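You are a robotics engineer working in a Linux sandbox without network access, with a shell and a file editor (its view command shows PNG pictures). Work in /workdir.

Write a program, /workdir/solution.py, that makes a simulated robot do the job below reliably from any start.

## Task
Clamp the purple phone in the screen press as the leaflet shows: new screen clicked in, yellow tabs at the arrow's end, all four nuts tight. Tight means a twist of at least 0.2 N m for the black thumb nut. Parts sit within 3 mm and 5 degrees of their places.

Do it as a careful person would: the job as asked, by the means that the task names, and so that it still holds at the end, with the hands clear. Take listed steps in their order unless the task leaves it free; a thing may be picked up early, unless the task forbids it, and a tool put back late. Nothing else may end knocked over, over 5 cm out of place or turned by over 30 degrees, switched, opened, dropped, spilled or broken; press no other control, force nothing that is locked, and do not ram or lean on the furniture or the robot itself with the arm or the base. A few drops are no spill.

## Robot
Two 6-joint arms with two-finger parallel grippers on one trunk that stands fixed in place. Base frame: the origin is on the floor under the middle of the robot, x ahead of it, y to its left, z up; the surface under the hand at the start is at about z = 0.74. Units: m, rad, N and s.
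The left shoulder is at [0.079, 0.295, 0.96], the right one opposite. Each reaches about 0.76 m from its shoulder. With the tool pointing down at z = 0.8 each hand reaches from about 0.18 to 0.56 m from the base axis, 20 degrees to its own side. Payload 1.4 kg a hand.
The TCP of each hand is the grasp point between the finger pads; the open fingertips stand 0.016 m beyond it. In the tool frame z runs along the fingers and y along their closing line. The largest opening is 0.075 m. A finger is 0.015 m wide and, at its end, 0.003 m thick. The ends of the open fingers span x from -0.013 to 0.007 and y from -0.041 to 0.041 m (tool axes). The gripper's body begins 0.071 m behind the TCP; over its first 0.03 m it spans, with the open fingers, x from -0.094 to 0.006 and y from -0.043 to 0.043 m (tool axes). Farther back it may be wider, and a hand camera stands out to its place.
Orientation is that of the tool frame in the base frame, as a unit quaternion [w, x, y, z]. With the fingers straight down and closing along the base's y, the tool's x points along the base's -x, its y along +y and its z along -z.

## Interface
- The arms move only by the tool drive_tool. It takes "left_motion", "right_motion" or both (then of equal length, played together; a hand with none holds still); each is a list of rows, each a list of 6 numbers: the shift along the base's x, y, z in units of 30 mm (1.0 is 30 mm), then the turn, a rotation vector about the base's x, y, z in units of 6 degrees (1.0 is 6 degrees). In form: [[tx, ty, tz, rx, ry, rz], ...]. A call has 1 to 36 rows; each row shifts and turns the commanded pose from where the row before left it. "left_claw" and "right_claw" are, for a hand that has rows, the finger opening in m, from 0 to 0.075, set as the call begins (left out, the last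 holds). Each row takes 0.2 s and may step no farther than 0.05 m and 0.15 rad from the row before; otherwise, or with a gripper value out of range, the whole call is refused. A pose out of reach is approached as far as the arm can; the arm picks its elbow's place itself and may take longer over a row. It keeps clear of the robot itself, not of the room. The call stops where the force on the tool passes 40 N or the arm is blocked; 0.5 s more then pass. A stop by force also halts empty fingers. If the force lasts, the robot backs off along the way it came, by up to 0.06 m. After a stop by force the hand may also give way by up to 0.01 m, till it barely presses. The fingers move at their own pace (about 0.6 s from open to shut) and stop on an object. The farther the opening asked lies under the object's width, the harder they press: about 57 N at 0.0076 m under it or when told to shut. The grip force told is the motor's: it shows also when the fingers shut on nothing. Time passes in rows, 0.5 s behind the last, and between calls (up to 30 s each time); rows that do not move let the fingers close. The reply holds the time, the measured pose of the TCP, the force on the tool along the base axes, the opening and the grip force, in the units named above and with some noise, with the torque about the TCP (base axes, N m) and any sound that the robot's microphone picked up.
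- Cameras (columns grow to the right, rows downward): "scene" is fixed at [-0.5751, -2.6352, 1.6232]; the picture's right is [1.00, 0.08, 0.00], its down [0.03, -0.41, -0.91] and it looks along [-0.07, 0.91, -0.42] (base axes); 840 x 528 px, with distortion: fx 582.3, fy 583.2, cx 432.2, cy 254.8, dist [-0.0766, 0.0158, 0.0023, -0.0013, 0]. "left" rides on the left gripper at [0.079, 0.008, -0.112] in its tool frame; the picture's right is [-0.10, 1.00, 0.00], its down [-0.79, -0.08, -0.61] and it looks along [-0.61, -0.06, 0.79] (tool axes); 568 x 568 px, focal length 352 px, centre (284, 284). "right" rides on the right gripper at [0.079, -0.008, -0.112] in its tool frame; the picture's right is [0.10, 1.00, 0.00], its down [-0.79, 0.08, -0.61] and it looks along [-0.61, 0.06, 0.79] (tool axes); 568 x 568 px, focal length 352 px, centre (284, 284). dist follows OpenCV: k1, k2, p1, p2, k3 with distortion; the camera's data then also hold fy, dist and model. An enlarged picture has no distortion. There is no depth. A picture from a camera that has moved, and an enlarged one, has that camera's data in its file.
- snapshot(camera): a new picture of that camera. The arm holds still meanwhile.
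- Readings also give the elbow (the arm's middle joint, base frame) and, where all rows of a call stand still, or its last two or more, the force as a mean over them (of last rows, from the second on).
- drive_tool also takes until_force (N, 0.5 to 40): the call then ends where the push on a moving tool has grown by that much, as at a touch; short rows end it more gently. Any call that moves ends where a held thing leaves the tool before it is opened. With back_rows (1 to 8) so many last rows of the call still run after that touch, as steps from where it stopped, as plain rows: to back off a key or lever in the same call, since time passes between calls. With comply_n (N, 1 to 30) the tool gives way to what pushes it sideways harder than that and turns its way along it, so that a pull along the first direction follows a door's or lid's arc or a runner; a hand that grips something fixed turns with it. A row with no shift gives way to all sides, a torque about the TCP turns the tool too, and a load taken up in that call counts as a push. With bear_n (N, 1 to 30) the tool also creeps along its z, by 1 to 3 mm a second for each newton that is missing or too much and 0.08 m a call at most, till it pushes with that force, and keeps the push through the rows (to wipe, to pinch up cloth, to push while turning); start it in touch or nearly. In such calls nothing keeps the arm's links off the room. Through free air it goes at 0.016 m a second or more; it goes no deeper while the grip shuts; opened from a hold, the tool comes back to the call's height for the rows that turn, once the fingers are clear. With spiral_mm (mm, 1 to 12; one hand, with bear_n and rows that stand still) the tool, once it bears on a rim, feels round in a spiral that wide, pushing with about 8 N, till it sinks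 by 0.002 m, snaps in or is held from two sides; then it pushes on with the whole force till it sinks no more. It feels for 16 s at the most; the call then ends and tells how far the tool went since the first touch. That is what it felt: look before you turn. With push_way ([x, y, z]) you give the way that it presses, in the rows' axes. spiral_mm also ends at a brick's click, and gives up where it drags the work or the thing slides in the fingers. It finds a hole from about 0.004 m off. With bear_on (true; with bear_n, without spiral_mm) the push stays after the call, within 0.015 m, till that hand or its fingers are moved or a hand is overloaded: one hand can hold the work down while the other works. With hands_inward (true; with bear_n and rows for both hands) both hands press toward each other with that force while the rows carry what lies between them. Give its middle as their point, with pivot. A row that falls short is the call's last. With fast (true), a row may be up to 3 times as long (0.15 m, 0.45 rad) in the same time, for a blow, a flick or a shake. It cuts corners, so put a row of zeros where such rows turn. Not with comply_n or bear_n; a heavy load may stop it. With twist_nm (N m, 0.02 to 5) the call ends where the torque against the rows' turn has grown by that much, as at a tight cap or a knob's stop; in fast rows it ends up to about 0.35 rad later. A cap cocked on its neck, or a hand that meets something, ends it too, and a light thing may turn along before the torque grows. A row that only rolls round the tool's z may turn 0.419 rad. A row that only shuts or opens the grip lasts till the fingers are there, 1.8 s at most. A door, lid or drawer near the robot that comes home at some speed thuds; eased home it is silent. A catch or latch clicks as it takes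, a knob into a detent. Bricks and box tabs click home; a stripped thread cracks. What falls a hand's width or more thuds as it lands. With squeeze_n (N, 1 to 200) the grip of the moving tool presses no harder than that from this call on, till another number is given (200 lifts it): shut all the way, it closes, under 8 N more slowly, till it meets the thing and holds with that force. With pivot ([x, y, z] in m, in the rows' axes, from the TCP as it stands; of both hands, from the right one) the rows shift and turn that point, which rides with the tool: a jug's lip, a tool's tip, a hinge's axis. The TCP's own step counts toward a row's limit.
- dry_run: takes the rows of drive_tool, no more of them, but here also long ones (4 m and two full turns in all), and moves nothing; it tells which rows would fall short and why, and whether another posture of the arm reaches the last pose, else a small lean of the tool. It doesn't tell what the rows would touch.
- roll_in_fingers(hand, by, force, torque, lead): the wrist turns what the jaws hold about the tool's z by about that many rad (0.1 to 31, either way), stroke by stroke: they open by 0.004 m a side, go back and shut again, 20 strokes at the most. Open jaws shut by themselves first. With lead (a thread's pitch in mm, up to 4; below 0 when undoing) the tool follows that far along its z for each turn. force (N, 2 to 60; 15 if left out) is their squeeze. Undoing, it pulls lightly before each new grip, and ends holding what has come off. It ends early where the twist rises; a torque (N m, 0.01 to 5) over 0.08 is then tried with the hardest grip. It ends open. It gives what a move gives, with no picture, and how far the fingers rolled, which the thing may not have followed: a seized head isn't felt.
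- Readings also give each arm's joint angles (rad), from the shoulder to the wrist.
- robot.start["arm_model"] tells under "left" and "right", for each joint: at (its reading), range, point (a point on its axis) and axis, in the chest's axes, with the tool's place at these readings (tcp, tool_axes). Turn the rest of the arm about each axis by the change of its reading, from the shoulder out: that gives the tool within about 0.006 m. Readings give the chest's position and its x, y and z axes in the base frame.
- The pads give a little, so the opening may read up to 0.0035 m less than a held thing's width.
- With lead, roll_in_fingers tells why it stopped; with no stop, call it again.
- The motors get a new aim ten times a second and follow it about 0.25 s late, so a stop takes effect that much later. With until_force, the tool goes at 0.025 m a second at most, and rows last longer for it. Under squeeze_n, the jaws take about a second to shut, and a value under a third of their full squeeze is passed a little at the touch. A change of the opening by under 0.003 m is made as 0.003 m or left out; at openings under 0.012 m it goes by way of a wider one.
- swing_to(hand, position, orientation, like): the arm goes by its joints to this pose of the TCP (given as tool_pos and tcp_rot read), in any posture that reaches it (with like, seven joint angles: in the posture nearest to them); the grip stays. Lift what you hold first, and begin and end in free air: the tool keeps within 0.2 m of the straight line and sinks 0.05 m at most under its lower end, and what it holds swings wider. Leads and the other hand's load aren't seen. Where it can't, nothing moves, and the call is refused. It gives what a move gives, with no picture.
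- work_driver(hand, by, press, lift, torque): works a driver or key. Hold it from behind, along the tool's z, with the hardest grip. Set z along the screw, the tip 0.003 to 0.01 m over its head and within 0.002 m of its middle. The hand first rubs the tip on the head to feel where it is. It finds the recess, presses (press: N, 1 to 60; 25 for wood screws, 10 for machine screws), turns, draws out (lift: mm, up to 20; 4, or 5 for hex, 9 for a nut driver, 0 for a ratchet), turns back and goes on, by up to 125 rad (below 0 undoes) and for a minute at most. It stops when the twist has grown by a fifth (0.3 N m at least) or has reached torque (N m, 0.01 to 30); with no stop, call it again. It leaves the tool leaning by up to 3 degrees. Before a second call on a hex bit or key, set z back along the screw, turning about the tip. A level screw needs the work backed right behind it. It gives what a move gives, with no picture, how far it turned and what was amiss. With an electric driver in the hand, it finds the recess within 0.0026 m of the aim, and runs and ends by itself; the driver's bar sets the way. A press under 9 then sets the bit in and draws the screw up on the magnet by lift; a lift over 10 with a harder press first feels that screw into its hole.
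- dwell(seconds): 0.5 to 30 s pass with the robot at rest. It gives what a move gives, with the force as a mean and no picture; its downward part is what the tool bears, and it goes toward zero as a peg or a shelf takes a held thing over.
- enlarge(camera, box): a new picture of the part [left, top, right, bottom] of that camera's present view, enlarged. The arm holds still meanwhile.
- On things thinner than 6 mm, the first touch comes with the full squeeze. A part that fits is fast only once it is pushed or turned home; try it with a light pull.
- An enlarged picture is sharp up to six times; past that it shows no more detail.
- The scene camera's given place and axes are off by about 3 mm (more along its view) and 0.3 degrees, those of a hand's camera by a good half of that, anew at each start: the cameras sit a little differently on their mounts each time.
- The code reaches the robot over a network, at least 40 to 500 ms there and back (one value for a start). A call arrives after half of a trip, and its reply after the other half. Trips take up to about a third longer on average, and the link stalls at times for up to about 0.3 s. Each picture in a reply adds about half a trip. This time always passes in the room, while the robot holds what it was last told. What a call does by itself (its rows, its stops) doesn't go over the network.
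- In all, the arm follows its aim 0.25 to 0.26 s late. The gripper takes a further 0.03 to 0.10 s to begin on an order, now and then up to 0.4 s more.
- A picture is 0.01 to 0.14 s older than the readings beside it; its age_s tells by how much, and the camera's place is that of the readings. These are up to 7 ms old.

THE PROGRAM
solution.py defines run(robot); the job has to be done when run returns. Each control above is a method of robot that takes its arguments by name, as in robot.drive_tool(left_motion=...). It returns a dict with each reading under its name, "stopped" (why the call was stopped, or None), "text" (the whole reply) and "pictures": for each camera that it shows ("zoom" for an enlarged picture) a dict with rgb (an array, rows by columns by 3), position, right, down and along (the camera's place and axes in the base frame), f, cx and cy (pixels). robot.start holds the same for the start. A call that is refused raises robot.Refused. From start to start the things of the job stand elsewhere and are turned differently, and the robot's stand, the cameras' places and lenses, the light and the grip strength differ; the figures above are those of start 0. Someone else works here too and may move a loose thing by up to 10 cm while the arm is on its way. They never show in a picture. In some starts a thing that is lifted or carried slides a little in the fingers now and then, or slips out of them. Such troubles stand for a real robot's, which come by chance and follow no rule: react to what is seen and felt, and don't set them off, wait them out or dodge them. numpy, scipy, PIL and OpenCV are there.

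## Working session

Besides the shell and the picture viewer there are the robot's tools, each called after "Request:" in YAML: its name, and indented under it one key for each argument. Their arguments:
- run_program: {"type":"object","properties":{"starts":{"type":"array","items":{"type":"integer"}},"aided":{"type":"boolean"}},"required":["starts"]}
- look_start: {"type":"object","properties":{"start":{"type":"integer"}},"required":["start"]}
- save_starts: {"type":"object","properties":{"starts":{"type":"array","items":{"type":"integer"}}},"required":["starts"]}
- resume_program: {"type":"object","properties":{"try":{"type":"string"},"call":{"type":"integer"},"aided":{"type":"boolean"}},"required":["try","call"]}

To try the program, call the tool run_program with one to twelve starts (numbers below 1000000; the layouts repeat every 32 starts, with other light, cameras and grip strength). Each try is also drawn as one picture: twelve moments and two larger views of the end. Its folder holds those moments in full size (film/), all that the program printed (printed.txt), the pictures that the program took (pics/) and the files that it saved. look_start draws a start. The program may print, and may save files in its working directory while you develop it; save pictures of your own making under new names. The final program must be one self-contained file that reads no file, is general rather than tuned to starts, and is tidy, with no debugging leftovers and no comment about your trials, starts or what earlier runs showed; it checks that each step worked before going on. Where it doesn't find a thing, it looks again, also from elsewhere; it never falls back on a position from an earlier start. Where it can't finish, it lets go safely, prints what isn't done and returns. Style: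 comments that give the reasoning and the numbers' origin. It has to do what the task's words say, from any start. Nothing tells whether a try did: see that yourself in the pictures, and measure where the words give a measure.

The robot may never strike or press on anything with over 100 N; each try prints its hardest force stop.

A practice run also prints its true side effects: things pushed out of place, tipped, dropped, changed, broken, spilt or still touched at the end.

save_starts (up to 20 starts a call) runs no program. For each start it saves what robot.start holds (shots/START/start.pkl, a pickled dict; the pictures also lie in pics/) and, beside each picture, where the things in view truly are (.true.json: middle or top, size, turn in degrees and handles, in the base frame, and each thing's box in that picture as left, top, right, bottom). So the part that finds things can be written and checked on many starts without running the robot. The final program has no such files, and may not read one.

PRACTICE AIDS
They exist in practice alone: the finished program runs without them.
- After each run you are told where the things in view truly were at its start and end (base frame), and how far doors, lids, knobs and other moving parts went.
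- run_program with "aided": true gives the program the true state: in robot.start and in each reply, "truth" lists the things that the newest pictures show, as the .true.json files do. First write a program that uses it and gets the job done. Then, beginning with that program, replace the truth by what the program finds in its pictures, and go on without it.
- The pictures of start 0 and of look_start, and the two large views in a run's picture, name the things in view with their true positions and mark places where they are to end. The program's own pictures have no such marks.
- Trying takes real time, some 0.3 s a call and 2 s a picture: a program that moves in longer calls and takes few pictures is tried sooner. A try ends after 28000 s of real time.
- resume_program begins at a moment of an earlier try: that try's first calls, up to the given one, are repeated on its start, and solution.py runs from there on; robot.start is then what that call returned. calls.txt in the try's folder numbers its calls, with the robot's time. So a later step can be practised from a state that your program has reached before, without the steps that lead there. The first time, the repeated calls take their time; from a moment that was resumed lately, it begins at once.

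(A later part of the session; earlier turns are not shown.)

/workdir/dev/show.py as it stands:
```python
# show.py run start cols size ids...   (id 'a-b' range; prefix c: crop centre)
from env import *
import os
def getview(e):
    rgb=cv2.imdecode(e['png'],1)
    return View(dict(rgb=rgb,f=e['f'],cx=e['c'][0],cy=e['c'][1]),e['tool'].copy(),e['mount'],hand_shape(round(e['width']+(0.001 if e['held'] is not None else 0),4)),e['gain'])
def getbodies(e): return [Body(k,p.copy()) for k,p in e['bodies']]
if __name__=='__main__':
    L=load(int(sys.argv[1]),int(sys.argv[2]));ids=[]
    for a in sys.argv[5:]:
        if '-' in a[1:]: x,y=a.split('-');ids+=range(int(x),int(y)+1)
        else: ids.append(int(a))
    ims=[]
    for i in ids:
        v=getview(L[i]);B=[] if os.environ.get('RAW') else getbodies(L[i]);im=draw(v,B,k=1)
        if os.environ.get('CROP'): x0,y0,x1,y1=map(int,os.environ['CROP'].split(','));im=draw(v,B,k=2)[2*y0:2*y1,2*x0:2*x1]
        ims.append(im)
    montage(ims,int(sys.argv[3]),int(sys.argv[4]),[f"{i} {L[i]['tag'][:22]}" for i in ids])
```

```bash
cd /workdir; cat dev/src/60_plan.py dev/src/50_world.py
```

```text
# ---------------------------------------------------------------- choosing grips

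# For each kind: the squeeze (N), the fingertips' heights over its underside (mm), and the ways across it as
# (turn of the tool, width, x of the middle, farthest offset along it). Thin parts overhang their 7 mm rails,
# so the tips may reach under them, where a slide in the fingers does no harm; on the mat they can't.
# Foam squashes, so the pad is held lightly.
GRIPS = {"stop": (30, [11.0], [(90, 21.4, -4.8, 10), (0, 68.0, -4.8, 0)]),
         "phone": (35, [-3.0, -0.5], [(0, 58.0, 0, 40)]),
         "screen": (15, [-4.0, -0.7], [(0, 54.1, 0, 40)]),
         "pad": (6, [-2.5, 0.5], [(0, 56.0, 0, 40)]),
         "plate": (50, [1.5], [(0, 57.0, 0, 40)]),
         "bar": (35, [1.5], [(0, 19.8, 0, 30)]),
         "nut": (25, [], [])}
TIP_HALF_WIDTH = 5.0
ALIKE = np.repeat([0.03, 18 * DEG], 3)
LONGEST_STROKE = 200 * DEG
TAKE_SPARE, PUT_SPARE = 0.014, 0.007   # how much wider than a thing the jaws stand


class Grasp:
    """A tool pose in a body's frame. Jaws that come down askew (approach) turn the thing as they shut."""

    def __init__(self, pose, width, cost, approach=None):
        self.pose, self.width, self.cost = pose, width, cost
        self.approach = pose if approach is None else approach
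        self.before = round(min(OPEN, width + TAKE_SPARE), 4) if approach is None else OPEN
        self.after = round(min(OPEN, width + PUT_SPARE), 4)


@lru_cache(maxsize=None)
def side_grasps(kind):
    lows, ways = GRIPS[kind][1:]
    found, body = [], solids(SHAPES[kind], np.eye(4))
    for low, way, pitch, lean, skew in product(lows, ways, range(-20, 51, 10), (0, -4, 4), (0, -10, 10, -20, 20)):
        turn, width, centre, farthest = way
        height = low + TIP_HALF_WIDTH * abs(np.sin(pitch * DEG)) + width / 4 * abs(np.sin(lean * DEG))
        tool = pointing(0, pitch * DEG, lean * DEG) @ shift(z=-FINGERTIP * MM)
        askew = rot_z(skew * DEG) @ tool
        if skew and (kind == "stop" or gap(solids(hand_shape(OPEN), raised(askew, height * MM)), body, 0.01) < 0.002):
            continue
        cost = abs(pitch) / 15 + abs(lean) + abs(skew) / 5 + 1.5 * (width > 65) + 0.8 * (low != lows[0])
        for flip, offset in product((0, 180), (0, -5, 5, -10, 10, -20, 20, -30, 30, -40, 40)):
            if abs(offset) <= farthest:
                place = shift(centre * MM) @ rot_z((turn + flip) * DEG) @ shift(offset * MM, 0, height * MM)
                found.append(Grasp(place @ tool, width * MM, cost + abs(offset) / 20, place @ askew if skew else None))
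    return sorted(found, key=lambda grasp: grasp.cost)


def round_grasp(kind, turn, pitch, cost=0.0):
    """Across a nut's head or a stop's length, from any side, with the tips 5 to 7 mm past the middle.
    The pads' middle is 2 mm off the TCP."""
    middle, width = (shift(z=(NUT_HEAD + NUT_TOP) / 2 * MM), 0.025) if kind == "nut" else (shift(-0.003, 0, 0.013), 0.068)
    past = 7 - 2 * abs(np.sin(pitch))
    return Grasp(middle @ pointing(turn, pitch) @ shift(2 * MM, 0, (past - FINGERTIP) * MM), width, cost)


def tipped(kind, pose):
    return tilt_of(pose) > {"nut": 10 * DEG, "stop": 45 * DEG}.get(kind, np.pi)


def grasps(kind, pose):
    """The ways to hold a thing that lies at this pose, the plainest first."""
    if kind != "nut" and not tipped(kind, pose):
        return side_grasps(kind)
    # A leaning nut is held by the level line across its head.
    turns = np.array([0, np.pi]) + (np.arctan2(-pose[2, 1], -pose[2, 0]) if kind == "nut" else 0)
    if kind == "nut" and not 10 * DEG < tilt_of(pose) < 170 * DEG:
        turns = np.arange(0, 360, 15) * DEG
    found = []
    for turn, pitch in product(turns, np.arange(-180, 180, 5) * DEG):
        slant = np.pi - tilt_of(pose @ pointing(turn, pitch))
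        if slant < 50 * DEG:
            found.append(round_grasp(kind, turn, pitch, (abs(pitch) + slant) / (30 * DEG)))
    return sorted(found, key=lambda grasp: grasp.cost)


def headroom(arm, pose, lift):
    """Joint room at a pose and on the way straight up from it; the very top may be all but out of reach."""
    return min(arm.room_at(pose), arm.room_at(raised(pose, lift)) + 0.02)


def clearance(pose, opening, obstacles, enough=0.006):
    """Room round the hand. It is lifted by 4 mm, so that what the tips stand just above doesn't count."""
    hand = solids(hand_shape(opening), raised(pose, 0.004))
    return min(gap(hand, obstacles, enough), min(solid[2][2] for solid in hand[6::-1] + hand[-2:]) - TABLE)


def strain(arm, pose, opening, lift, obstacles):
    """What it costs to have the hand at this pose; infinite where it can't be there."""
    joints = headroom(arm, pose, lift)
    if joints < 0.025:
        return np.inf
    space = clearance(pose, opening, obstacles)
    if space < 0.002:
        return np.inf
    return max(0.0, 0.11 - joints) * 30 + max(0.0, 0.005 - space) / MM * 0.6


class FreeSpace:
    """Where the mat has been seen bare, on a 5 mm grid."""

    XS, YS = np.arange(0.15, 0.6, 0.005), np.arange(-0.35, 0.55, 0.005)

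    def __init__(self):
        self.points = np.stack(np.meshgrid(self.XS, self.YS, [TABLE], indexing="ij"), -1)[:, :, 0]
        self.bare = np.zeros(self.points.shape[:2], bool)

    def add(self, view):
        pixels = view.project(self.points)
        shown = view.sees(pixels)
        u, v = np.rint(pixels[shown]).astype(int).T
        self.bare[shown] |= membership(view.rgb[v, u], "green") > 0.5

    def distances(self, bodies):
        """For each cell, how far it is from anything but bare mat."""
        free = cv2.morphologyEx(self.bare.astype(np.uint8), cv2.MORPH_CLOSE, np.ones((2, 2)))
        for body in bodies:
            for corners, *_ in solids(body.pieces, body.pose):
                cells = (corners[:, 1::-1] - [self.YS[0], self.XS[0]]) / 0.005
                cv2.fillConvexPoly(free, cv2.convexHull(np.rint(cells).astype(np.int32)), 0)
        return cv2.distanceTransform(np.pad(free, 1), cv2.DIST_L2, 5)[1:-1, 1:-1] * 0.005

    def spots(self, kind, bodies, attitude=np.eye(4)):
        """(cost, pose) for places on the bare mat where a thing of this kind could lie so, the best first."""
        distances = self.distances(bodies)
        corners = apply(attitude, np.vstack([piece.points for piece in SHAPES[kind]]))
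        rim = corners[ConvexHull(corners[:, :2]).vertices]
        rim = np.vstack([rim + (np.roll(rim, 1, 0) - rim) * part for part in (0, 0.25, 0.5, 0.75)])
        footprint = np.unique(np.vstack([rim * part for part in (0, 0.33, 0.66, 1)]).round(3), axis=0)
        places = self.points[8:72:3, 36:150:3].reshape(-1, 3)
        found = []
        for yaw in np.arange(0, 360, 15) * DEG:
            cells = (places[:, None, :2] + apply(rot_z(yaw), footprint)[:, :2] - [self.XS[0], self.YS[0]]) / 0.005
            cells = np.clip(np.rint(cells).astype(int), 0, np.array(distances.shape) - 1)
            space = distances[cells[..., 0], cells[..., 1]].min(1)
            # Room round the thing counts most, then a place that both arms reach with ease.
            costs = np.maximum(0.0, 0.04 - space) * 60 + np.hypot(places[:, 0] - 0.34, places[:, 1] - 0.08) * 4
            found += [(costs[k], flat(*places[k, :2], TABLE - corners[:, 2].min(), yaw) @ attitude)
                      for k in np.flatnonzero(space > 0.012)]
        return sorted(found, key=lambda spot: spot[0])[:1500]


class Way:
    """One carry as planned: by which arm, with which grasp and to which of the targets."""

    def __init__(self, cost=np.inf, arm=None, grasp=None, index=None, target=None):
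        self.cost, self.arm, self.grasp, self.index, self.target = cost, arm, grasp, index, target


class Planner:
    """Plans carries of one kind of thing among given obstacles. Targets are (cost, pose), cheapest first.
    Tool poses like those that have failed cost extra."""

    def __init__(self, arms, kind, obstacles, failed=()):
        self.arms, self.kind, self.obstacles, self.failed, self.known = arms, kind, obstacles, failed, {}

    def strain(self, arm, pose, opening, lift):
        key = (arm.hand, opening, lift, np.rint(pose * 2e3).astype(int).tobytes())
            alike = sum(norm(between(pose, other) / ALIKE) < 1 for other in self.failed)
            self.known[key] = strain(arm, pose, opening, lift, self.obstacles) + 1.5 * alike

    def taking(self, arm, grasp, pose):
        return grasp.cost + self.strain(arm, pose @ grasp.approach, grasp.before, 0.015)

    def direct(self, start, targets, lift, limit=np.inf):
        best = Way(limit)
        for grasp, arm in product(grasps(self.kind, start), self.arms if targets else []):
            if grasp.cost + targets[0][0] >= best.cost:
                break
            taking = self.taking(arm, grasp, start)
            for index, (cost, target) in enumerate(targets):
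                if taking + cost >= best.cost:
                    break
                cost += taking + self.strain(arm, target @ grasp.pose, grasp.after, lift)
                if cost < best.cost:
                    best = Way(cost, arm, grasp, index, target)
        return best

    def endings(self, start, targets, lift, count=6):
        """The cheapest few (cost, arm, grasp) that serve at a target."""
        found = []
        for grasp, arm in product(grasps(self.kind, start), self.arms):
            if len(found) == count and grasp.cost >= found[-1][0]:
                break
            if grasp.approach is grasp.pose:
                cost = min(cost + self.strain(arm, target @ grasp.pose, grasp.after, lift) for cost, target in targets)
                if np.isfinite(cost):
                    found = sorted(found + [(cost + grasp.cost, arm, grasp)], key=lambda item: item[0])[:count]
        return found

    def relayed(self, start, spots, targets, lift, limit=np.inf):
        """The first of two carries: to a spot from which the thing can be brought to a target."""
        endings, priced = self.endings(spots[0][1], targets, lift) if spots else [], []
        for cost, spot in spots if endings else []:
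            cost += min(ending - grasp.cost + self.taking(arm, grasp, spot) for ending, arm, grasp in endings)
            if cost < limit:
                priced.append((cost, spot))
            if len(priced) == 250:
                break
        return self.direct(start, sorted(priced, key=lambda spot: spot[0]), 0.015, limit)


class Stroke:
    """How a hand works a nut: with this grasp it turns from the yaw first down to last (nut's frame)."""

    def __init__(self, arm, grasp, first, last):
        self.arm, self.grasp, self.first, self.last = arm, grasp, first, last


def best_stroke(arms, seat, obstacles):
    """The longest stroke round a stud. Far ones are reached only with the hand pitched, which shortens it."""
    best, best_worth, step = None, 0.0, 5 * DEG
    for pitch, arm in product((0, 10, -10, 20, -20, 30, 35, 40, 45, 50), arms):
        grasp = round_grasp("nut", 0.0, pitch * DEG)
        if LONGEST_STROKE - abs(pitch) * DEG <= best_worth:
            break
        # Counted from the yaw at which the roll joint is farthest out of its range.
        yaws = np.arctan2(*(swivel_axis(arm.hand) - seat[:3, 3])[1::-1]) - yaw_of(seat) + np.arange(72) * step
        poses = [seat @ rot_z(yaw) @ grasp.pose for yaw in yaws]
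        free = [headroom(arm, pose, 0.018) > 0.05 and clearance(pose, grasp.before, obstacles) > 0.005
                for pose in poses]
        edges = np.flatnonzero(np.diff(np.r_[0, free, 0])).reshape(-1, 2)
        for low, high in yaws[edges - [0, 1]]:
            length = min(high - low, LONGEST_STROKE)
            if length - abs(pitch) * DEG * min(1, length / np.pi) > best_worth:
                best_worth = length - abs(pitch) * DEG * min(1, length / np.pi)
                best = Stroke(arm, grasp, (high + low + length) / 2, (high + low - length) / 2)
    return best


# ---------------------------------------------------------------- the map

FIXED = np.full(6, 1e-6)


def lever(rider, body):
    """The matrix that takes a small step of the body to that of a thing fixed on it."""
    matrix = np.eye(6)
    matrix[:3, 3:] = np.cross(rider.pose[:3, 3] - body.pose[:3, 3], np.eye(3))
    return matrix


class World:
    """The bodies and both arms' errors, estimated together (a Kalman filter): the same level things,
    seen from many postures, tell how far each arm truly is from its readings."""

    def __init__(self):
        self.bodies = []
        self.slots = {}
        self.covariance = np.zeros((0, 0))

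    def enter(self, thing, sigma, on=None):
        """Take a thing in, or forget what was known of it beyond sigma. On another body, it rides with that."""
        if thing not in self.slots:
            self.slots[thing] = np.arange(len(sigma)) + len(self.covariance)
            self.covariance = np.pad(self.covariance, (0, len(sigma)))
        slot = self.slots[thing]
        link = np.zeros((len(slot), len(self.covariance)))
        if on:
            link[:, self.slots[on]] = lever(thing, on)
        self.covariance[slot, :] = link @ self.covariance
        self.covariance[:, slot] = self.covariance @ link.T
        self.covariance[slot, slot] += np.square(sigma)
        if isinstance(thing, Body):
            thing.on = on
            self.bodies += [thing] * (thing not in self.bodies)

    def blur(self, body, sigma):
        """The body, and what rides on it, may have moved by about sigma."""
        link = np.zeros((len(self.covariance), 6))
        for other in [body] + self.riders(body):
            link[self.slots[other]] = lever(other, body) * sigma
        self.covariance += link @ link.T

    def move(self, body, change):
        for other in [body] + self.riders(body):
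            other.pose = change @ other.pose

    def riders(self, body):
        return [other for other in self.bodies if other.on is body]

    def forget(self, arm, kept):
        """A move has shaken the joints' play anew."""
        slot = self.slots[arm][PASSING]
        arm.errors[PASSING] *= kept
        self.covariance[slot, :] *= kept
        self.covariance[:, slot] *= kept
        self.covariance[slot, slot] += (1 - kept ** 2) * ERROR_SIGMA[PASSING] ** 2

    def of_kind(self, kind):
        return [body for body in self.bodies if body.kind == kind]

    def selection(self, arm, bodies):
        """The matrix that takes the filter's state to steps of the bodies and of the tool."""
        matrix = np.zeros((6 * len(bodies) + 6, len(self.covariance)))
        for k, body in enumerate(bodies):
            matrix[6 * k + np.arange(6), self.slots[body]] = 1
        matrix[-6:, self.slots[arm]] = arm.sensitivity()
        return matrix

    def tool_covariance(self, arm):
        matrix = self.selection(arm, [])
        return matrix @ self.covariance @ matrix.T

    def observe(self, arm, view, bodies, reaches=(10, 5, 2.5), guesses=None):
        """Fit the bodies to a picture just taken and learn from those that are really there."""
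        while bodies:
            view.tool = arm.tool
            before = [body.pose for body in bodies] + [view.tool]
            matrix = self.selection(arm, bodies)
            prior = matrix @ self.covariance @ matrix.T + 1e-11 * np.eye(len(matrix))
            posterior = fit(view, bodies, prior, self.bodies, reaches, guesses)
            step = np.concatenate([between(a, b) for a, b in zip(before, [body.pose for body in bodies] + [view.tool])])
            for body, pose in zip(bodies, before):
                body.pose = pose
            worst = min(bodies, key=lambda body: body.merit)
            if worst.merit < 0:
                bodies = [body for body in bodies if body is not worst]
                continue
            gain = np.linalg.solve(prior, matrix @ self.covariance).T
            self.covariance = self.covariance - gain @ (prior - posterior) @ gain.T
            self.covariance = (self.covariance + self.covariance.T) / 2
            change = gain @ step
            for thing, slot in self.slots.items():
                if isinstance(thing, Arm):
                    thing.errors += change[slot]
                else:
                    thing.pose = moved(thing.pose, change[slot])
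            break
        view.tool = arm.tool
        if arm.held:
            arm.held.pose = view.tool @ arm.in_hand
        return bodies
```

```bash
cd /workdir; cat dev/dbg.py dev/d11.py dev/resume.sh dev/sum.sh dev/seg.sh dev/multi.py; ls runs | tail -20
```

```text
# ---- development hooks
import pickle, time, traceback
np.set_printoptions(precision=1, suppress=True, linewidth=200)
LOG = []
VERBOSE = []
def say(*a):
    VERBOSE.append(' '.join(str(x) for x in a))
def six(d): return np.r_[d[:3] / MM, d[3:] / DEG]
_look = Arm.look
def look(self, at=None, radius=None):
    v = _look(self, at, radius)
    import sys
    f = sys._getframe(1)
    LOG.append(dict(tag=f.f_code.co_name + '<' + f.f_back.f_code.co_name, hand=self.hand, t=self.reply['time_s'], call=NCALL[0],
                    reply={k: x for k, x in self.reply.items() if k not in ('pictures', 'arm_model', 'truth')},
                    png=cv2.imencode('.jpg', np.rint(v.rgb / np.float32(self.gain)).astype(np.uint8), [1, 97, cv2.IMWRITE_JPEG_SAMPLING_FACTOR, 0x111111])[1], gain=self.gain.copy(), f=v.f, c=v.centre + .5, tool=v.tool.copy(), mount=self.mount.copy(),
                    width=self.width, held=self.held and self.world.bodies.index(self.held), bodies=[(b.kind, b.pose.copy()) for b in self.world.bodies]))
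    say(f'  [pic {len(LOG) - 1} call {NCALL[0]} t {self.reply["time_s"]:.0f} {LOG[-1]["tag"]}]')
    return v
Arm.look = look
NCALL = [0]
class Spy:
    def __init__(s, r): s.r = r; s.start = r.start; s.Refused = r.Refused
    def __getattr__(s, n):
        def f(**k):
            NCALL[0] += 1
            out = getattr(s.r, n)(**k)
            if out.get('stopped') or 'short by' in out['text'] or out.get('sound') or 'heard' in out['text']:
                say('  call', NCALL[0], n, 'stopped', (out.get('stopped') or '')[:90], [l for l in out['text'].split('\n') if 'short' in l or 'sound' in l or 'heard' in l])
            return out
        return f
_drive = Arm.drive
def finish():
    pickle.dump(LOG, open('log.pkl', 'wb'))
    open('v.txt', 'w').write('\n'.join(VERBOSE) + '\n')
_glance = Workshop.glance
def glance(self, arm, *a, **k):
    t = arm.tool; h = arm.in_hand
    found = _glance(self, arm, *a, **k)
    LOG[-1].update(tool=arm.tool, bodies=[(b.kind, b.pose.copy()) for b in self.world.bodies])
    say('   tool', six(between(t, arm.tool)), ' '.join(f'{b.kind}:{b.support:.2f}' for b in found),
        *(('held', f'{arm.held.support:.2f}', six(between(h, arm.in_hand))) if arm.held else ()))
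    return found
Workshop.glance = glance
def trace(cls, name, after=None):
    orig = getattr(cls, name)
    def f(self, *a, **k):
        r = orig(self, *a, **k)
        if after: after(self, r, *a, **k)
        return r
    setattr(cls, name, f)
def force(a): return np.array(a.reply[a.hand + '_force'])
trace(Arm, 'settle', lambda s, r, pose, *a, **k: say('  settle', s.hand, six(between(pose, s.tool)), 'F', force(s)))
trace(Arm, 'grip', lambda s, r, o, *a, **k: say('  grip', s.hand, o, '->', s.width, s.reply[s.hand + '_finger_force'], 'F', force(s)))
trace(Workshop, 'sight_nut', lambda s, r, arm, n: say('  nut', r, n.pose[:3, 3] / MM, round(tilt_of(n.pose) / DEG), round(n.support, 2)))
_misfit = misfit
def misfit(body, pose):
    r = _misfit(body, pose); say('   misfit', body.kind, np.array(r) / MM, six(between(pose, body.pose))); return r
def describe(g):
    R = g.pose[:3, :3]
    return f'yaw {np.arctan2(-R[0,1],R[1,1])/DEG:.0f} pitch {np.arctan2(-R[2,0],-R[2,2])/DEG:.0f} lean {np.arcsin(R[2,1])/DEG:.0f} tip {apply(g.pose,[0,0,.016])/MM}'
def save(w, name):
    rb = w.robot; w.robot = None
    for a in w.arms.values(): a.robot = None; a.reply = {k: v for k, v in a.reply.items() if k != 'pictures'}
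    st = dict(arms={h: {k: v for k, v in a.__dict__.items() if k not in ('world', 'held')} for h, a in w.arms.items()},
              held={h: a.held and w.world.bodies.index(a.held) for h, a in w.arms.items()},
              bodies=[(b.kind, b.pose, w.world.slots[b]) for b in w.world.bodies], on=[bool(b.on) for b in w.world.bodies], slots={h: w.world.slots[a] for h, a in w.arms.items()},
              cov=w.world.covariance, bare=w.free.bare, parked=w.parked, edge=w.edge, clicked=rb.clicked, call=NCALL[0],
              pics={h: {k: (np.zeros((568, 1, 1), np.uint8) if k == 'rgb' else v) for k, v in p.items()} for h, p in rb.start['pictures'].items() if h in SIDE})
    pickle.dump(st, open(name + '.state', 'wb')); w.robot = rb
    for a in w.arms.values(): a.robot = rb
    say('== saved', name, 'at call', NCALL[0])
def restore(cls, robot, blob):
    import base64, zlib
    st = pickle.loads(zlib.decompress(base64.b64decode(blob)))
    w = cls.__new__(cls); w.robot = robot; w.world = World(); w.free = FreeSpace(); w.free.bare = st['bare']
    w.failed = []; w.taken_at = None; robot.clicked = st.get('clicked', True); w.parked = st['parked']; w.edge = st['edge']; w.sightings = {}; w.arms = {}; w.world.covariance = st['cov']; NCALL[0] = st['call']
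    robot.start = dict(robot.start); robot.start['pictures'] = st['pics']
    for k, p, s in st['bodies']:
        b = Body(k, p); w.world.bodies.append(b); w.world.slots[b] = s; w.sightings[b] = 1
    for b, on in zip(w.world.bodies, st.get('on', [])):
        if on:
            b.on = w.world.of_kind('base')[0]
            if b.kind == 'screen': b.pieces = INLAID_SCREEN
    for h, d in st['arms'].items():
        a = Arm.__new__(Arm); a.hold_width = 0.0; a.__dict__.update(d); a.robot = robot; a.world = w.world; w.world.slots[a] = st['slots'][h]
        a.held = None if st['held'][h] is None else w.world.bodies[st['held'][h]]; w.arms[h] = a
    return w

def way_text(w): return 'X' if not w.arm else f'{w.arm.hand} {w.cost:.1f} {describe(w.grasp)}{" skew" if w.grasp.approach is not w.grasp.pose else ""} to {w.target[:3,3]/MM}'
trace(Planner, 'direct', lambda s, r, *a, **k: say('plan', s.kind, way_text(r)))
trace(Arm, 'bear_down', lambda s, r, aims, f, **k: say('bear', f, k, 'z', round(s.tool[2, 3] / MM, 1), 'F', force(s), 't', round(s.reply['time_s'])))
_move = World.move
def move(self, body, change):
    say('caught up', body.kind, six(between(body.pose, change @ body.pose))); _move(self, body, change)
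World.move = move
trace(Workshop, 'take', lambda s, r, a, b, g: say('take', b.kind, r))
trace(Workshop, 'put', lambda s, r, *a, **k: say('put', r))
trace(Job, 'sits', lambda s, r, a, b, *k: say('sits', b.kind, r, round(b.support, 2)))

def tq(a): return np.array(a.reply[a.hand+'_ft_torque'])
trace(Job, 'turn_nut', lambda s, r, k, nut, angle, sq, tw, *a: say('turn', s.world.of_kind('nut').index(nut), f'h {s.height(nut)/MM:.2f} sup {nut.support:.2f} tw {tw} got {r[0]/DEG:.0f} {r[1]} Tz {tq(k.arm)[2]} F', force(k.arm)))
trace(Job, 'stroke_for', lambda s, k, n: say('stroke', n.pose[:3,3]/MM, k.arm.hand, describe(k.grasp), round((k.first-k.last)/DEG)))
trace(Job, 'press_on', lambda s, r, b: say('click', r))
trace(Job, 'swivel', lambda s, r, b: say('swivel', b.kind, b.pose[:3,3]/MM, yaw_of(b.pose)/DEG))
trace(Job, 'find_again', lambda s, r, b: say('found', b.kind, [(x.pose[:3,3]/MM, round(tilt_of(x.pose)/DEG)) for x in s.loose(b.kind)]))
trace(Job, 'search', lambda s, r, *a, **k: say('searched'))
trace(Job, 'map_things', lambda s, r, *a, **k: say('mapped, missing', s.missing()))
trace(Job, 'seat_cost', lambda s, r, p: say('seat cost', p[:2,3]/MM, round(yaw_of(p)/DEG), round(r,1)))
def _init(self, *a):
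    Exception.__init__(self, *a); say('trouble', NCALL[0], *a)
Trouble.__init__ = _init
STEPS = ['survey', 'base', 'stop', 'phone', 'screen', 'click', 'pad', 'plate', 'bar', 'nut', 'tighten']
def steps(w, first='survey', last='tighten'):
    t0 = time.time(); name = None
    try:
        for name in STEPS[STEPS.index(first):STEPS.index(last) + 1]:
            {'survey': w.survey, 'base': w.place_base, 'click': w.click_in, 'tighten': w.tighten}.get(name, lambda: w.install(name))()
            save(w, name)
        say('== DONE', NCALL[0], round(time.time() - t0))
    except Exception:
        say('== FAILED in', name, NCALL[0], traceback.format_exc()[-900:])
    try: w.withdraw()
    except Exception: say('== withdraw failed', traceback.format_exc()[-600:])
    finish()
def run(robot):
    steps(Job(Ears(Spy(robot))))
#!/bin/bash
# resume.sh statefile driver
cd /workdir
python3 - "$1" <<'PY'
import sys,zlib,base64,pickle
raw=open(sys.argv[1],'rb').read()
open('/workdir/dev/blob.py','w').write('BLOB=%r\n'%base64.b64encode(zlib.compress(raw)).decode())
print('call',pickle.loads(raw)['call'])
PY
dev/build.sh dev/dbg.py dev/blob.py $2
#!/bin/bash
# sum.sh run-number-prefixes...: one line of events per try
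cd /workdir/runs
for n in "$@"; do for d in $(printf "%03d" $n)_start*; do
python3 - $d <<'PY'
import sys,re
d=sys.argv[1]
try: L=open(d+'/v.txt').read().split('\n')
except Exception: print(d,'no log',open(d+'/printed.txt').read()[-400:]);sys.exit()
o=[]
for l in L:
    if l.startswith('== saved'): o.append(l.split()[2][:3]+l.split()[-1])
    elif l.startswith('== '): o.append(l[3:70])
    elif l.startswith('trouble'): o.append('!['+l[8:80]+']')
    elif re.match('(put|sits|take|click).*False',l): o.append('~'+l.split(' False')[0].replace(' ',':'))
    elif 'heard' in l: o.append('<'+l.split('heard: ')[1].split("'")[0]+l.split()[1]+'>')
    elif 'force on' in l or 'blocked' in l: o.append('FORCE'+l.split()[1])
    elif l.startswith('swivel'): o.append('swivel')
    elif l.startswith('mapped') and '[]' not in l: o.append(l[8:])
print(d,' '.join(o))
PY
done; done
#!/bin/bash
# seg.sh dir firstcall lastcall : compact log between two calls
awk -v a=$2 -v b=$3 '{ if (match($0,/call [0-9]+/)) c=substr($0,RSTART+5,RLENGTH-5)+0; if (c>=a && c<=b) print }' /workdir/runs/$1/v.txt | sed -E 's/ +/ /g; s/\[ /[/g; s/ t [0-9]+ glance<glance//; s/pic //; s/0\.([0-9]{2})\b/.\1/g; s/stopped stopped//' | tr '\n' '|' | sed -E 's/\| \[/\n[/g; s/\| ?/; /g' | cut -c1-${4:-330}
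echo
# multi.py cols size run:start:id ...   (RAW=1 for no outlines)
from show import *
ims=[];names=[];cache={}
for a in sys.argv[3:]:
    r,s,i=map(int,a.split(':'))
    if (r,s) not in cache: cache[r,s]=load(r,s)
    e=cache[r,s][i];v=getview(e);B=[] if os.environ.get('RAW') else getbodies(e)
    ims.append(draw(v,B,k=1));names.append(f'{s}:{i}')
montage(ims,int(sys.argv[1]),int(sys.argv[2]),names)
040_start2
040_start21
040_start24
040_start26
040_start29
040_start4
040_start5
040_start8
041_start30
042_start30
043_start15
043_start2
043_start21
043_start23
043_start25
043_start26
043_start29
043_start30
043_start7
043_start8
```

```bash
cd /workdir; cat dev/src/30_vision.py; dev/sum.sh 43
```

```text
# ---------------------------------------------------------------- fitting shapes to a picture

def nominal_mount(hand):
    """The hand camera in the tool frame (x right, y down, z along its view), from the robot's data."""
    s = SIDE[hand]
    mount = shift(0.079, 0.0078 * s, -0.1123)
    mount[:3, :3] = Rotation.from_matrix([[-0.0973 * s, -0.7870, -0.6092],
                                          [0.9953, -0.0769 * s, -0.0595 * s],
                                          [0.0, -0.6120, 0.7908]]).as_matrix()
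    return mount


def soft(x):
    return 0.5 + 0.5 * np.tanh(x)


def membership(rgb, colour):
    """How far (0 to 1) white-balanced pixels have the colour; ratios, so that shade doesn't count."""
    r, g, b = rgb[..., 0], rgb[..., 1], rgb[..., 2]
    level = np.maximum(np.maximum(r, g), b) + 12
    if colour == "blue":
        return soft(((b - np.maximum(r, 0.5 * (r + g))) / level - 0.25) / 0.15) * soft((b - g) / level / 0.1 + 0.5)
    if colour == "red":
        return soft(((r - np.maximum(g, b)) / level - 0.25) / 0.15)
    if colour == "yellow":
        return soft(((np.minimum(r, g) - b) / level - 0.27) / 0.12)
    if colour == "unpurple":
        return -membership(rgb, "purple")
    if colour == "purple":
        return soft(((np.minimum(r, b) - g) / level - 0.06) / 0.06)
    green = soft(((g - 0.5 * (r + b)) / level - 0.09) / 0.06) * soft((g - r) / level / 0.05 - 1)
    if colour == "green":
        return green
    if colour == "grey":
        return 1 - green
    if colour == "steel":
        return np.log(rgb.min(-1) + 8) / 1.5
    brightness = np.log(rgb.mean(-1) + 8) / 1.5
    if colour == "tab":
        # Glare on the glass bleaches the yellow, but leaves it lighter than the black round it.
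        return brightness + membership(rgb, "yellow")
    if colour == "silver":
        # The plate is a few per cent bluer than the white rests.
        return brightness + 4 * np.clip((b - g) / level, -0.1, 0.07)
    return -brightness


class Body:
    """A shape at a pose."""

    def __init__(self, kind, pose, pieces=None):
        self.kind, self.pose = kind, pose
        self.pieces = pieces or SHAPES[kind]
        self.support = 0.0   # share of the visible outline that the last fit found
        self.samples = 0
        self.ends_known = kind not in TWO_WAY
        self.on = None       # the body that it is seated on

    @property
    def merit(self):
        """Above zero where the last fit found the body: half of its outline, and enough of that."""
        return self.support - 0.5 if self.samples >= 12 else -1.0


class View:
    """One hand-camera picture, with the tool pose it is believed to be taken from."""

    def __init__(self, picture, tool, mount, fingers, gain=(1.0, 1.0, 1.0)):
        self.rgb = picture["rgb"].astype(np.float32) * np.float32(gain)
        self.f = picture["f"]
        self.centre = np.array([picture["cx"], picture["cy"]]) - 0.5
        self.size = np.array(self.rgb.shape[1::-1])
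        self.tool, self.mount, self.fingers = tool, mount, fingers[:-1]

    @property
    def camera(self):
        return self.tool @ self.mount

    def project(self, points):
        local = apply(inv(self.camera), points)
        return self.centre + self.f * local[..., :2] / np.maximum(local[..., 2:], 0.005)

    def rays(self, pixels):
        local = np.concatenate([(pixels - self.centre) / self.f, np.ones_like(pixels[..., :1])], -1)
        return local @ self.camera[:3, :3].T

    def on_level(self, pixels, z):
        rays, eye = self.rays(np.asarray(pixels, float)), self.camera[:3, 3]
        return eye + rays * ((z - eye[2]) / np.minimum(rays[..., 2:], -1e-3))

    def sees(self, pixels, border=0):
        return np.all((pixels >= border) & (pixels < self.size - 1 - border), axis=-1)

    def silhouette(self, pieces, pose):
        mask = np.zeros(self.rgb.shape[:2], np.uint8)
        for piece in pieces:
            if not piece.mark:
                hull = cv2.convexHull(np.clip(self.project(apply(pose, piece.points)), -9e3, 9e3).astype(np.float32))
                cv2.fillConvexPoly(mask, (hull * 8).astype(np.int32), 1, shift=3)
        return mask


def ray_entry(planes, eye, rays, margin=0.0):
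    """Where (in units of the rays) they enter a convex solid, or infinity where they miss it."""
    along = rays @ planes[:, :3].T
    along = np.where(np.abs(along) < 1e-12, 1e-12, along)
    t = -(planes[:, :3] @ eye + planes[:, 3] - margin) / along
    enter, leave = np.where(along < 0, t, -9e9).max(1), np.where(along > 0, t, 9e9).min(1)
    return np.where((enter < leave) & (leave > 0), enter, np.inf)


def outline(view, body, scene, spacing=5.0):
    """Points (body frame) on the body's visible outlines, their outward picture normals and pieces."""
    eye = view.camera[:3, 3]
    points, normals, owners = [], [], []
    for index, piece in enumerate(body.pieces):
        world = apply(body.pose, piece.points)
        if piece.colour is None or apply(inv(view.camera), world)[:, 2].min() < 0.02:
            continue
        # Seen slantwise a mark is only a few pixels wide; the plate's large top lasts longer.
        sight = eye - world.mean(0)
        if piece.mark and piece.mark * sight @ body.pose[:3, 2] < (0.08 if body.kind == "plate" else 0.2) * norm(sight):
            continue
        pixels = view.project(world)
        order = cv2.convexHull(pixels.astype(np.float32), returnPoints=False)[:, 0]
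        order = np.r_[order, order[0]]
        sides = np.diff(pixels[order], axis=0)
        lengths = np.maximum(np.hypot(*sides.T), 1e-6)
        ends = np.r_[0, np.cumsum(lengths)]
        at = np.arange(0.5, ends[-1] / spacing) * spacing
        side = np.clip(np.searchsorted(ends, at) - 1, 0, len(sides) - 1)
        part = ((at - ends[side]) / lengths[side])[:, None]
        points.append(piece.points[order[side]] * (1 - part) + piece.points[order[side + 1]] * part)
        normals.append(sides[side][:, ::-1] * [1, -1] / lengths[side, None])
        owners.append(np.full(len(at), index))
    if not points:
        return np.zeros((0, 3)), np.zeros((0, 2)), np.zeros(0, int)
    points, normals, owners = np.vstack(points), np.vstack(normals), np.concatenate(owners)
    world = apply(body.pose, points)
    pixels = view.project(world)
    keep = view.sees(pixels, 4)
    points, normals, owners, world, pixels = (a[keep] for a in (points, normals, owners, world, pixels))
    colours = np.array([piece.colour or "" for piece in body.pieces])[owners]
    solid = np.array([not piece.mark for piece in body.pieces])[owners]
    beside = view.rays(pixels + 2 * normals)
    keep = np.ones(len(points), bool)
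    others = [other for other in scene if other is not body]
    if body.kind != "fingers":
        others.append(Body("fingers", view.tool, view.fingers))
    for other in [body] + others:
        back = inv(other.pose)
        local_eye, sight, past = apply(back, eye), (world - eye) @ back[:3, :3].T, beside @ back[:3, :3].T
        # Things that are known less exactly than the body's own pieces hide a little more.
        margin = 0.0 if other is body else 0.8 * MM
        for index, piece in enumerate(other.pieces):
            if piece.mark or not may_overlap(view, other, piece, pixels):
                continue
            foreign = ~((other is body) & (owners == index))
            keep &= ~(foreign & (ray_entry(piece.planes, local_eye, sight, margin) < 0.995))
            alike = foreign & solid & (colours == piece.colour)
            if alike.any():
                keep &= ~(alike & np.isfinite(ray_entry(piece.planes, local_eye, past, margin)))
    return points[keep], normals[keep], owners[keep]


def may_overlap(view, body, piece, pixels):
    if not len(pixels):
        return False
    corners = view.project(apply(body.pose, piece.points))
    return np.all(corners.min(0) < pixels.max(0) + 20) and np.all(corners.max(0) > pixels.min(0) - 20)


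def find_edges(view, pixels, normals, colours, reach):
    """For each outline point, the offset (px) to the edge where its colour ends, and the edge's strength."""
    steps = np.arange(-reach - 4, reach + 4.1, 0.5)
    profile = 0
    for aside in (-1.2, 0, 1.2):
        grid = (pixels + aside * normals[:, ::-1] * [1, -1])[:, None] + steps[:, None] * normals[:, None]
        profile = profile + cv2.remap(view.rgb, grid.astype(np.float32), None, cv2.INTER_LINEAR,
                                      borderMode=cv2.BORDER_REPLICATE) / 3
    inside = np.zeros(profile.shape[:2])
    for colour in set(colours):
        inside[colours == colour] = membership(profile[colours == colour], colour)
    drop = -gaussian_filter1d(inside, 1.6, axis=1, order=1, mode="nearest") * 5
    score = drop * (1 - 0.5 * (steps / reach) ** 2) * (np.abs(steps) <= reach)
    best = np.clip(score.argmax(1), 8, len(steps) - 9)
    rows = np.arange(len(best))[:, None]
    # Ratios shift an edge towards its darker side; the plain colour step close by has no such bias.
    near = best[:, None] + np.arange(-3, 4)
    change = profile[rows[:, 0], best + 4] - profile[rows[:, 0], best - 4]
    slope = np.einsum("nkc,nc->nk", gaussian_filter1d(profile, 1.4, axis=1, order=1)[rows, near], change)
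    peak = np.clip(slope.argmax(1), 1, 5)
    left, mid, right = (slope[rows[:, 0], peak + k] for k in (-1, 0, 1))
    fine = np.clip(0.5 * (left - right) / np.minimum(left - 2 * mid + right, -1e-6), -1, 1)
    return steps[best] + 0.5 * (peak - 3 + fine), drop[rows[:, 0], best]


def measure(view, body, scene, reach):
    points, normals, owners = outline(view, body, scene)
    if len(points) < 6:
        return None
    pixels = view.project(apply(body.pose, points))
    offsets, strength = find_edges(view, pixels, normals, np.array([body.pieces[i].colour for i in owners]), reach)
    return points, normals, pixels + offsets[:, None] * normals, np.clip((strength - 0.03) / 0.08, 0, 1), owners


def residuals(view, body, found):
    """Distances (px) of the outline from the found edges, and how they change with each point's place."""
    points, normals, targets = found[:3]
    world = apply(body.pose, points)
    local = apply(inv(view.camera), world)
    gradient = np.c_[normals, -(normals * local[:, :2]).sum(1) / local[:, 2]] * view.f / local[:, 2:]
    return ((view.project(world) - targets) * normals).sum(1), gradient @ view.camera[:3, :3].T, world


def spread(*sigmas):
    return np.diag(np.concatenate(sigmas) ** 2)


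def fit(view, bodies, covariance, scene=(), reaches=(10, 5, 2.5), guesses=None):
    """Move the bodies and the tool till the outlines lie on the picture's edges.

    covariance is the prior for their steps (the tool's last); the posterior is returned.
    guesses gives some bodies a pose to start the search from."""
    scene = list(bodies) + [other for other in scene if other not in bodies]
    prior, size = np.linalg.inv(covariance), len(covariance)
    first = [body.pose for body in bodies] + [view.tool]
    for body in bodies:
        body.pose = (guesses or {}).get(body, body.pose)
    for reach in reaches:
        found = [measure(view, body, scene, reach) for body in bodies]
        for scale in (0.6 * reach, 0.4 * reach, 0.3 * reach, 0.25 * reach):
            now = [body.pose for body in bodies] + [view.tool]
            matrix = prior.copy()
            vector = -prior @ np.concatenate([between(a, b) for a, b in zip(first, now)])
            for k, (body, edges) in enumerate(zip(bodies, found)):
                if edges is None:
                    continue
                error, gradient, world = residuals(view, body, edges)
                jacobian = np.zeros((len(error), size))
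                jacobian[:, 6 * k:6 * k + 6] = np.c_[gradient, np.cross(world - body.pose[:3, 3], gradient)]
                jacobian[:, -6:] = -np.c_[gradient, np.cross(world - view.tool[:3, 3], gradient)]
                # Neighbouring points share their errors, so each counts as if it were good to 1 px only.
                weight = edges[3] / (1 + (error / scale) ** 2) ** 2 / max(1.0, scale)
                matrix += jacobian.T @ (weight[:, None] * jacobian)
                vector -= jacobian.T @ (weight * error)
            step = np.linalg.solve(matrix, vector).reshape(-1, 6)
            for body, change in zip(bodies, step):
                body.pose = moved(body.pose, change)
            view.tool = moved(view.tool, step[-1])
    for body, edges in zip(bodies, found):
        body.samples, body.support = 0, 0.0
        if edges is not None:
            close = np.abs(residuals(view, body, edges)[0]) < max(1.0, view.f / 700)
            body.samples, body.support = len(close), float(np.mean(close * edges[3]))
    return np.linalg.inv(matrix)
043_start15 sur38 bas38 sto109 pho133 scr159 <snap169> cli171 pad197 pla225 ![260 lost sight of the bar] ![279 lost sight of the bar] bar315 nut432 <pop729> <snap758> <pop759> <snap768> <pop769> <snap847> <pop848> <snap888> <pop889> <snap939> <pop940> <snap961> <pop962> <snap983> <pop995> <snap996> <pop1059> <snap1060> <pop1080> <snap1089> <pop1090> ~click <snap1098> <pop1109> <snap1110> tig1155 DONE 1155 1622
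043_start2 sur37 bas37 FORCE72 FORCE75 ~sits:stop ![78 lost sight of the stop] ![176 cannot find: stop] FAILED in stop 176 lambda: w.install(name))()
043_start21 sur37 bas37 sto91 pho114 scr136 <snap143> cli145 swivel pad187 ![202 lost sight of the plate] pla271 bar357 ~take:nut nut511 <pop1048> <snap1049> <pop1114> <snap1115> <pop1135> <snap1136> <pop1282> <snap1284> <pop1286> <snap1288> <pop1401> <snap1403> tig1405 DONE 1405 1938
043_start23 sur38 bas38 sto93 pho118 scr142 ~click ~click ~click ![191 the screen would not click in] FAILED in click 191 Traceback (most recent call last):
043_start25 missing ['pad'] sur37 bas37 sto127 pho151 ~sits:screen ![229 lost sight of the screen] ~sits:screen ![250 lost sight of the screen] ![258 the screen is out of reach] ![260 the screen is out of reach] ![262 the screen is out of reach] ![264 the screen is out of reach] ![266 the screen is out of reach] ![268 the screen is out of reach] ![270 the screen is out of reach] ![272 the screen would not go onto its place (the screen is out of reach)] FAILED in screen 272 ighten}.get(name, lambda: w.install(name))()
043_start26 sur36 bas36 sto93 pho119 scr146 <snap155> cli157 swivel pad195 ![215 lost sight of the plate] pla249 ![276 lost sight of the bar] bar338 ~take:nut nut453 <pop748> <snap749> <pop754> <snap888> <pop889> <snap913> <pop914> <snap928> <pop929> <snap991> <pop993> <snap1045> <pop1046> <snap1063> <pop1065> <snap1082> <pop1083> <snap1125> <pop1127> <snap1146> <pop1148> <snap1230> <pop1250> <snap1253> <pop1272> <snap1275> <pop1276> <snap1277> <pop1293> <snap1303> <pop1304> <snap1317> <pop1366> <snap1367> <pop1393> <snap1407> tig1494 DONE 1494 2047
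043_start29 sur37 ![61 the left arm was stopped: stopped in row 2 (left hand): the held thin] ![84 the left arm was stopped: stopped in row 2 (left hand): the held thin] ![107 the left arm was stopped: stopped in row 2 (left hand): the held thi] ![129 the left arm was stopped: stopped in row 3 (left hand): the held thi] ![131 the base would not come within reach (the left arm was stopped: stop] FAILED in base 131 Traceback (most recent call last):
043_start30 sur37 ![57 the left arm was stopped: stopped in row 3 (left hand): the held thin] ![74 the left arm was stopped: stopped in row 3 (left hand): the held thin] ![92 the left arm was stopped: stopped in row 3 (left hand): the held thin] ![112 the left arm was stopped: stopped in row 2 (left hand): the held thi] ![114 the base would not come within reach (the left arm was stopped: stop] FAILED in base 114 Traceback (most recent call last):
043_start7 sur37 bas37 sto110 pho136 scr185 ~click ~click ~click ![232 the screen would not click in] FAILED in click 232 Traceback (most recent call last):
043_start8 sur39 bas39 ![72 lost sight of the stop] sto105 pho133 scr168 <snap175> cli176 pad201 pla223 bar279 ~take:nut nut452 <pop912> <snap913> tig1230 DONE 1230 1977
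```

```bash
cd /workdir; grep -n "click\|bear\|misfit screen" runs/043_start7/v.txt | sed -n 1,80p | cut -c1-160
```

```text
45:bear 3 {} z 767.2 F [ 0.5 -1.9  5.6] t 131
70:bear 3 {} z 781.2 F [-9.2 -5.   3.8] t 177
98:bear 3 {} z 782.1 F [-6.5  2.   2.5] t 244
127:bear 3 {} z 773.0 F [ 4.7 -1.1  3.7] t 310
138:   misfit screen [297.9 -15.4] [-72.  284.7 -15.5   0.1  -0.2   8.1]
156:   misfit screen [1.1 2.1] [ 1.   0.3  1.8  0.3 -0.2  0. ]
160:   misfit screen [ 1.  -0.3] [-0.3 -0.9 -0.4  0.   0.1 -0. ]
164:   misfit screen [ 0.5 -0.2] [-0.4  0.3 -0.4  0.1  0.2 -0. ]
168:   misfit screen [ 1.4 -0.3] [ 0.2  1.4 -0.4  0.1  0.   0. ]
172:   misfit screen [1.1 1.3] [ 0.2 -1.1  1.1 -0.2 -0.2  0. ]
176:   misfit screen [ 0.5 -1.2] [-0.3 -0.4 -1.3 -0.1 -0.1 -0. ]
181:   misfit screen [0.5 0.1] [ 0.1 -0.4  0.1  0.   0.  -0.1]
188:bear 20 {} z 784.2 F [-3.4  1.3 20.6] t 469
189:bear 25 {} z 783.0 F [-5.5  1.8 25. ] t 473
190:bear 3 {} z 787.0 F [ 5.6 -4.6  6.2] t 479
191:bear 25 {} z 782.5 F [-3.6  0.2 25.2] t 482
192:bear 3 {} z 787.0 F [ 5.5 -4.3  7.3] t 488
193:bear 30 {} z 777.5 F [-5.4  1.5 28.9] t 492
194:click False
199:bear 20 {} z 783.9 F [-0.6  0.  21.4] t 518
200:bear 25 {} z 782.9 F [-6.   0.6 25.3] t 521
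201:bear 3 {} z 786.8 F [ 5.  -4.7  7.5] t 527
202:bear 25 {} z 782.5 F [-4.4  0.3 26.2] t 531
203:bear 3 {} z 787.2 F [ 6.1 -5.2  7.6] t 537
204:bear 30 {} z 777.5 F [-5.4  1.2 29.8] t 540
205:click False
210:bear 20 {} z 783.8 F [-6.5  1.9 21.4] t 562
211:bear 25 {} z 782.4 F [-3.  -0.5 25.7] t 566
212:bear 3 {} z 787.5 F [ 4.9 -3.3  7.7] t 572
213:bear 25 {} z 782.9 F [-6.5  1.7 24.7] t 575
214:bear 3 {} z 787.1 F [ 5.4 -3.9  7. ] t 581
215:bear 30 {} z 777.9 F [-5.8  2.2 29.6] t 585
216:click False
217:trouble 232 the screen would not click in
218:== FAILED in click 232 Traceback (most recent call last):
220:    {'survey': w.survey, 'base': w.place_base, 'click': w.click_in, 'tighten': w.tighten}.get(name, lambda: w.install(name))()
222:  File "solution.py", line 2149, in click_in
223:    self.persist(lambda: self.press_on(self.world.of_kind("screen")[0]), 3, "the screen would not click in")
227:<run_path>.Trouble: the screen would not click in
```

```bash
cd /workdir; dev/seg.sh 043_start7 137 200 400; for s in 21 26 15 8; do echo == $s; grep -n "^bear\|^click\|snap" runs/043_start$s/v.txt | awk '/click/{print; exit} {print}' | tail -4; done; ls runs/043_start7; cat runs/043_start7/printed.txt | head
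```

```text
 [43 call 139]; caught up screen [1.5 -0.9 0. 0. -0. -0.3]; tool [-1.1 0.7 -2. -0. 0.3 0.1] screen:.79 pad:1.00 stop:.86; settle left [0.7 0.7 -0.7 0.1 -0.2 -0. ] F [-4.1 -1. 0.9]
[44 call 141]; tool [0.6 -0.6 0.9 -0.1 -0.1 -0.1] screen:.84 pad:1.00 stop:1.00; settle left [0.5 0.3 -0.8 0.2 -0.2 0. ] F [-0.6 -1. 1.8]; grip left 0.0 -> 0.0537 12.8 F [0.8 0. -0.6]
[45 call 146]; tool [-0.5 0.1 -1.3 -0. 0.2 0. ] pad:1.00 stop:1.00 held .98 [-0.3 -0. -1. -0.1 0.1 -0.2]; take screen True
[46 call 150]; tool [-1.1 -0.2 -1.2 0.1 0.2 -0.1] phone:.96 base:.73 stop:.68 held .91 [-0. -0. -0. 0. 0. 0.]; settle left [0.4 -1.1 2.2 0.1 -0.2 -0.2] F [4. -2.1 -0.8]
[47 call 161]; tool [0.4 1.1 -0.4 0.1 0. 0.1] phone:.91 base:.75 stop:.84 stop:.94 held .87 [-0. -0. -0. 0. 0. -0.]; misfit screen [1.1 2.1] [1. 0.3 1.8 0.3 -0.2 0. ]; settle left [0.2 -0.2 -0.2 -0. 0.1 0.1] F [-1.1 0.4 -1.4]
[48 call 164]; tool [-0.3 -0.6 -0.2 0. 0. -0.1] phone:.95 base:.70 stop:.80 stop:.97 held .87 [-0. -0. -0. 0. 0. -0.]; misfit screen [1. -0.3] [-0.3 -0.9 -0.4 0. 0.1 -0. ]; settle left [-0. 0.5 -0.2 0. 0.2 -0. ] F [4.5 -1.7 0.3]
[49 call 170]; tool [-0.2 -0.2 -0.2 0.1 -0. -0. ] phone:.89 base:.69 stop:.80 stop:.72 held .91 [-0. -0. -0. 0. 0. -0.]; misfit screen [0.5 -0.2] [-0.4 0.3 -0.4 0.1 0.2 -0. ]; settle left [-0.3 -0.6 0. 0.1 -0. -0.1] F [6.2 -2.5 0.2]
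[50 call 176]; tool [0.3 1.5 -0.4 0. 0. 0.1] base:.67 stop:.64 stop:.92 held 1.00 [-0. -0. -0. -0. 0. -0.]; misfit screen [1.4 -0.3] [0.2 1.4 -0.4 0.1 0. 0. ]; settle left [-0.1 -0.5 0.5 -0.2 -0.1 0. ] F [-4.9 1.3 0.8]
[51 call 179]; tool [0.2 -0.5 0.6 0. -0.1 -0. ] base:.70 stop:.81 stop:.94 held 1.00 [-0. -0. -0. -0. 0. -0.]; misfit screen [1.1 1.3] [0.2 -1.1 1.1 -0.2 -0.2 0. ]; settle left [0.1 -0. -0.7 -0.2 -0.1 0.1] F [10.1 -3.9 -0.2]
[52 call 182]; tool [-0.4 -0.2 -0.6 0.1 0.1 -0.1] base:.67 stop:.87 stop:.94 held 1.00 [-0. -0. -0. -0. 0. -0.]; misfit screen [0.5 -1.2] [-0.3 -0.4 -1.3 -0.1 -0.1 -0. ]; put True; grip left 0.0611 -> 0.0605 0.0 F [-2.2 1. -1.3]
[53 call 185]; tool [0.2 0.8 0.5 0. -0. 0.1] screen:1.00 base:.67 stop:.90 stop:1.00; misfit screen [0.5 0.1] [0.1 -0.4 0.1 0. 0. -0.1]; sits screen True 1.0; == saved screen at call 185
[54 call 187]; tool [0.3 -0.4 -0.2 -0.1 -0.1 0. ] phone:.80 screen:1.00 base:.81 stop:.77 stop:.80; grip left 0.0 -> 0.0007 0.2 F [-7.1 4.1 0.3]; settle left [-0.7 0.5 -1.2 -0. 0. -0. ] F [-3.8 1.3 -1. ]; bear 20 {} z 784.2 F [-3.4 1.3 20.6] t 469; bear 25 {} z 783.0 F [-5.5 1.8 25. ] t 473; bear 3 {} z 787.0 F [5.6 -4.6 6.2] t 479; bear 25 {} z 782.5 F [-3.6 0.2 25.2] t 482; bear 3 {} z 787.0 F [

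== 21
110:bear 3 {} z 779.2 F [ 0.9 -0.1 -0.5] t 215
154:  call 143 drive_tool stopped  ['heard: snap']
155:bear 20 {} z 783.1 F [-2.6 -2.6 21.8] t 277
156:click True
== 26
110:bear 3 {} z 773.1 F [-3.4  1.   1.2] t 230
158:  call 155 drive_tool stopped  ['heard: snap']
159:bear 20 {} z 783.4 F [ 0.   5.1 21.5] t 312
160:click True
== 15
123:bear 3 {} z 777.7 F [-1.6  0.   1.1] t 262
171:  call 169 drive_tool stopped  ['heard: snap']
172:bear 20 {} z 783.5 F [-2.5  3.4 21.3] t 338
173:click True
== 8
120:bear 4 {} z 773.4 F [0.4 0.7 6.4] t 264
172:  call 175 drive_tool stopped  ['heard: snap']
173:bear 20 {} z 784.5 F [-1.  -2.2 21.1] t 362
174:click True
base.state
calls.txt
film
film.png
log.pkl
phone.state
pics
printed.txt
screen.state
solution.py
stop.state
survey.state
v.txt
```

```bash
cd /workdir/dev; RAW=1 python3 multi.py 3 520 43:7:52 43:7:53 43:7:54 43:23:44 43:23:45 43:23:46
```

```text
(no output)
```

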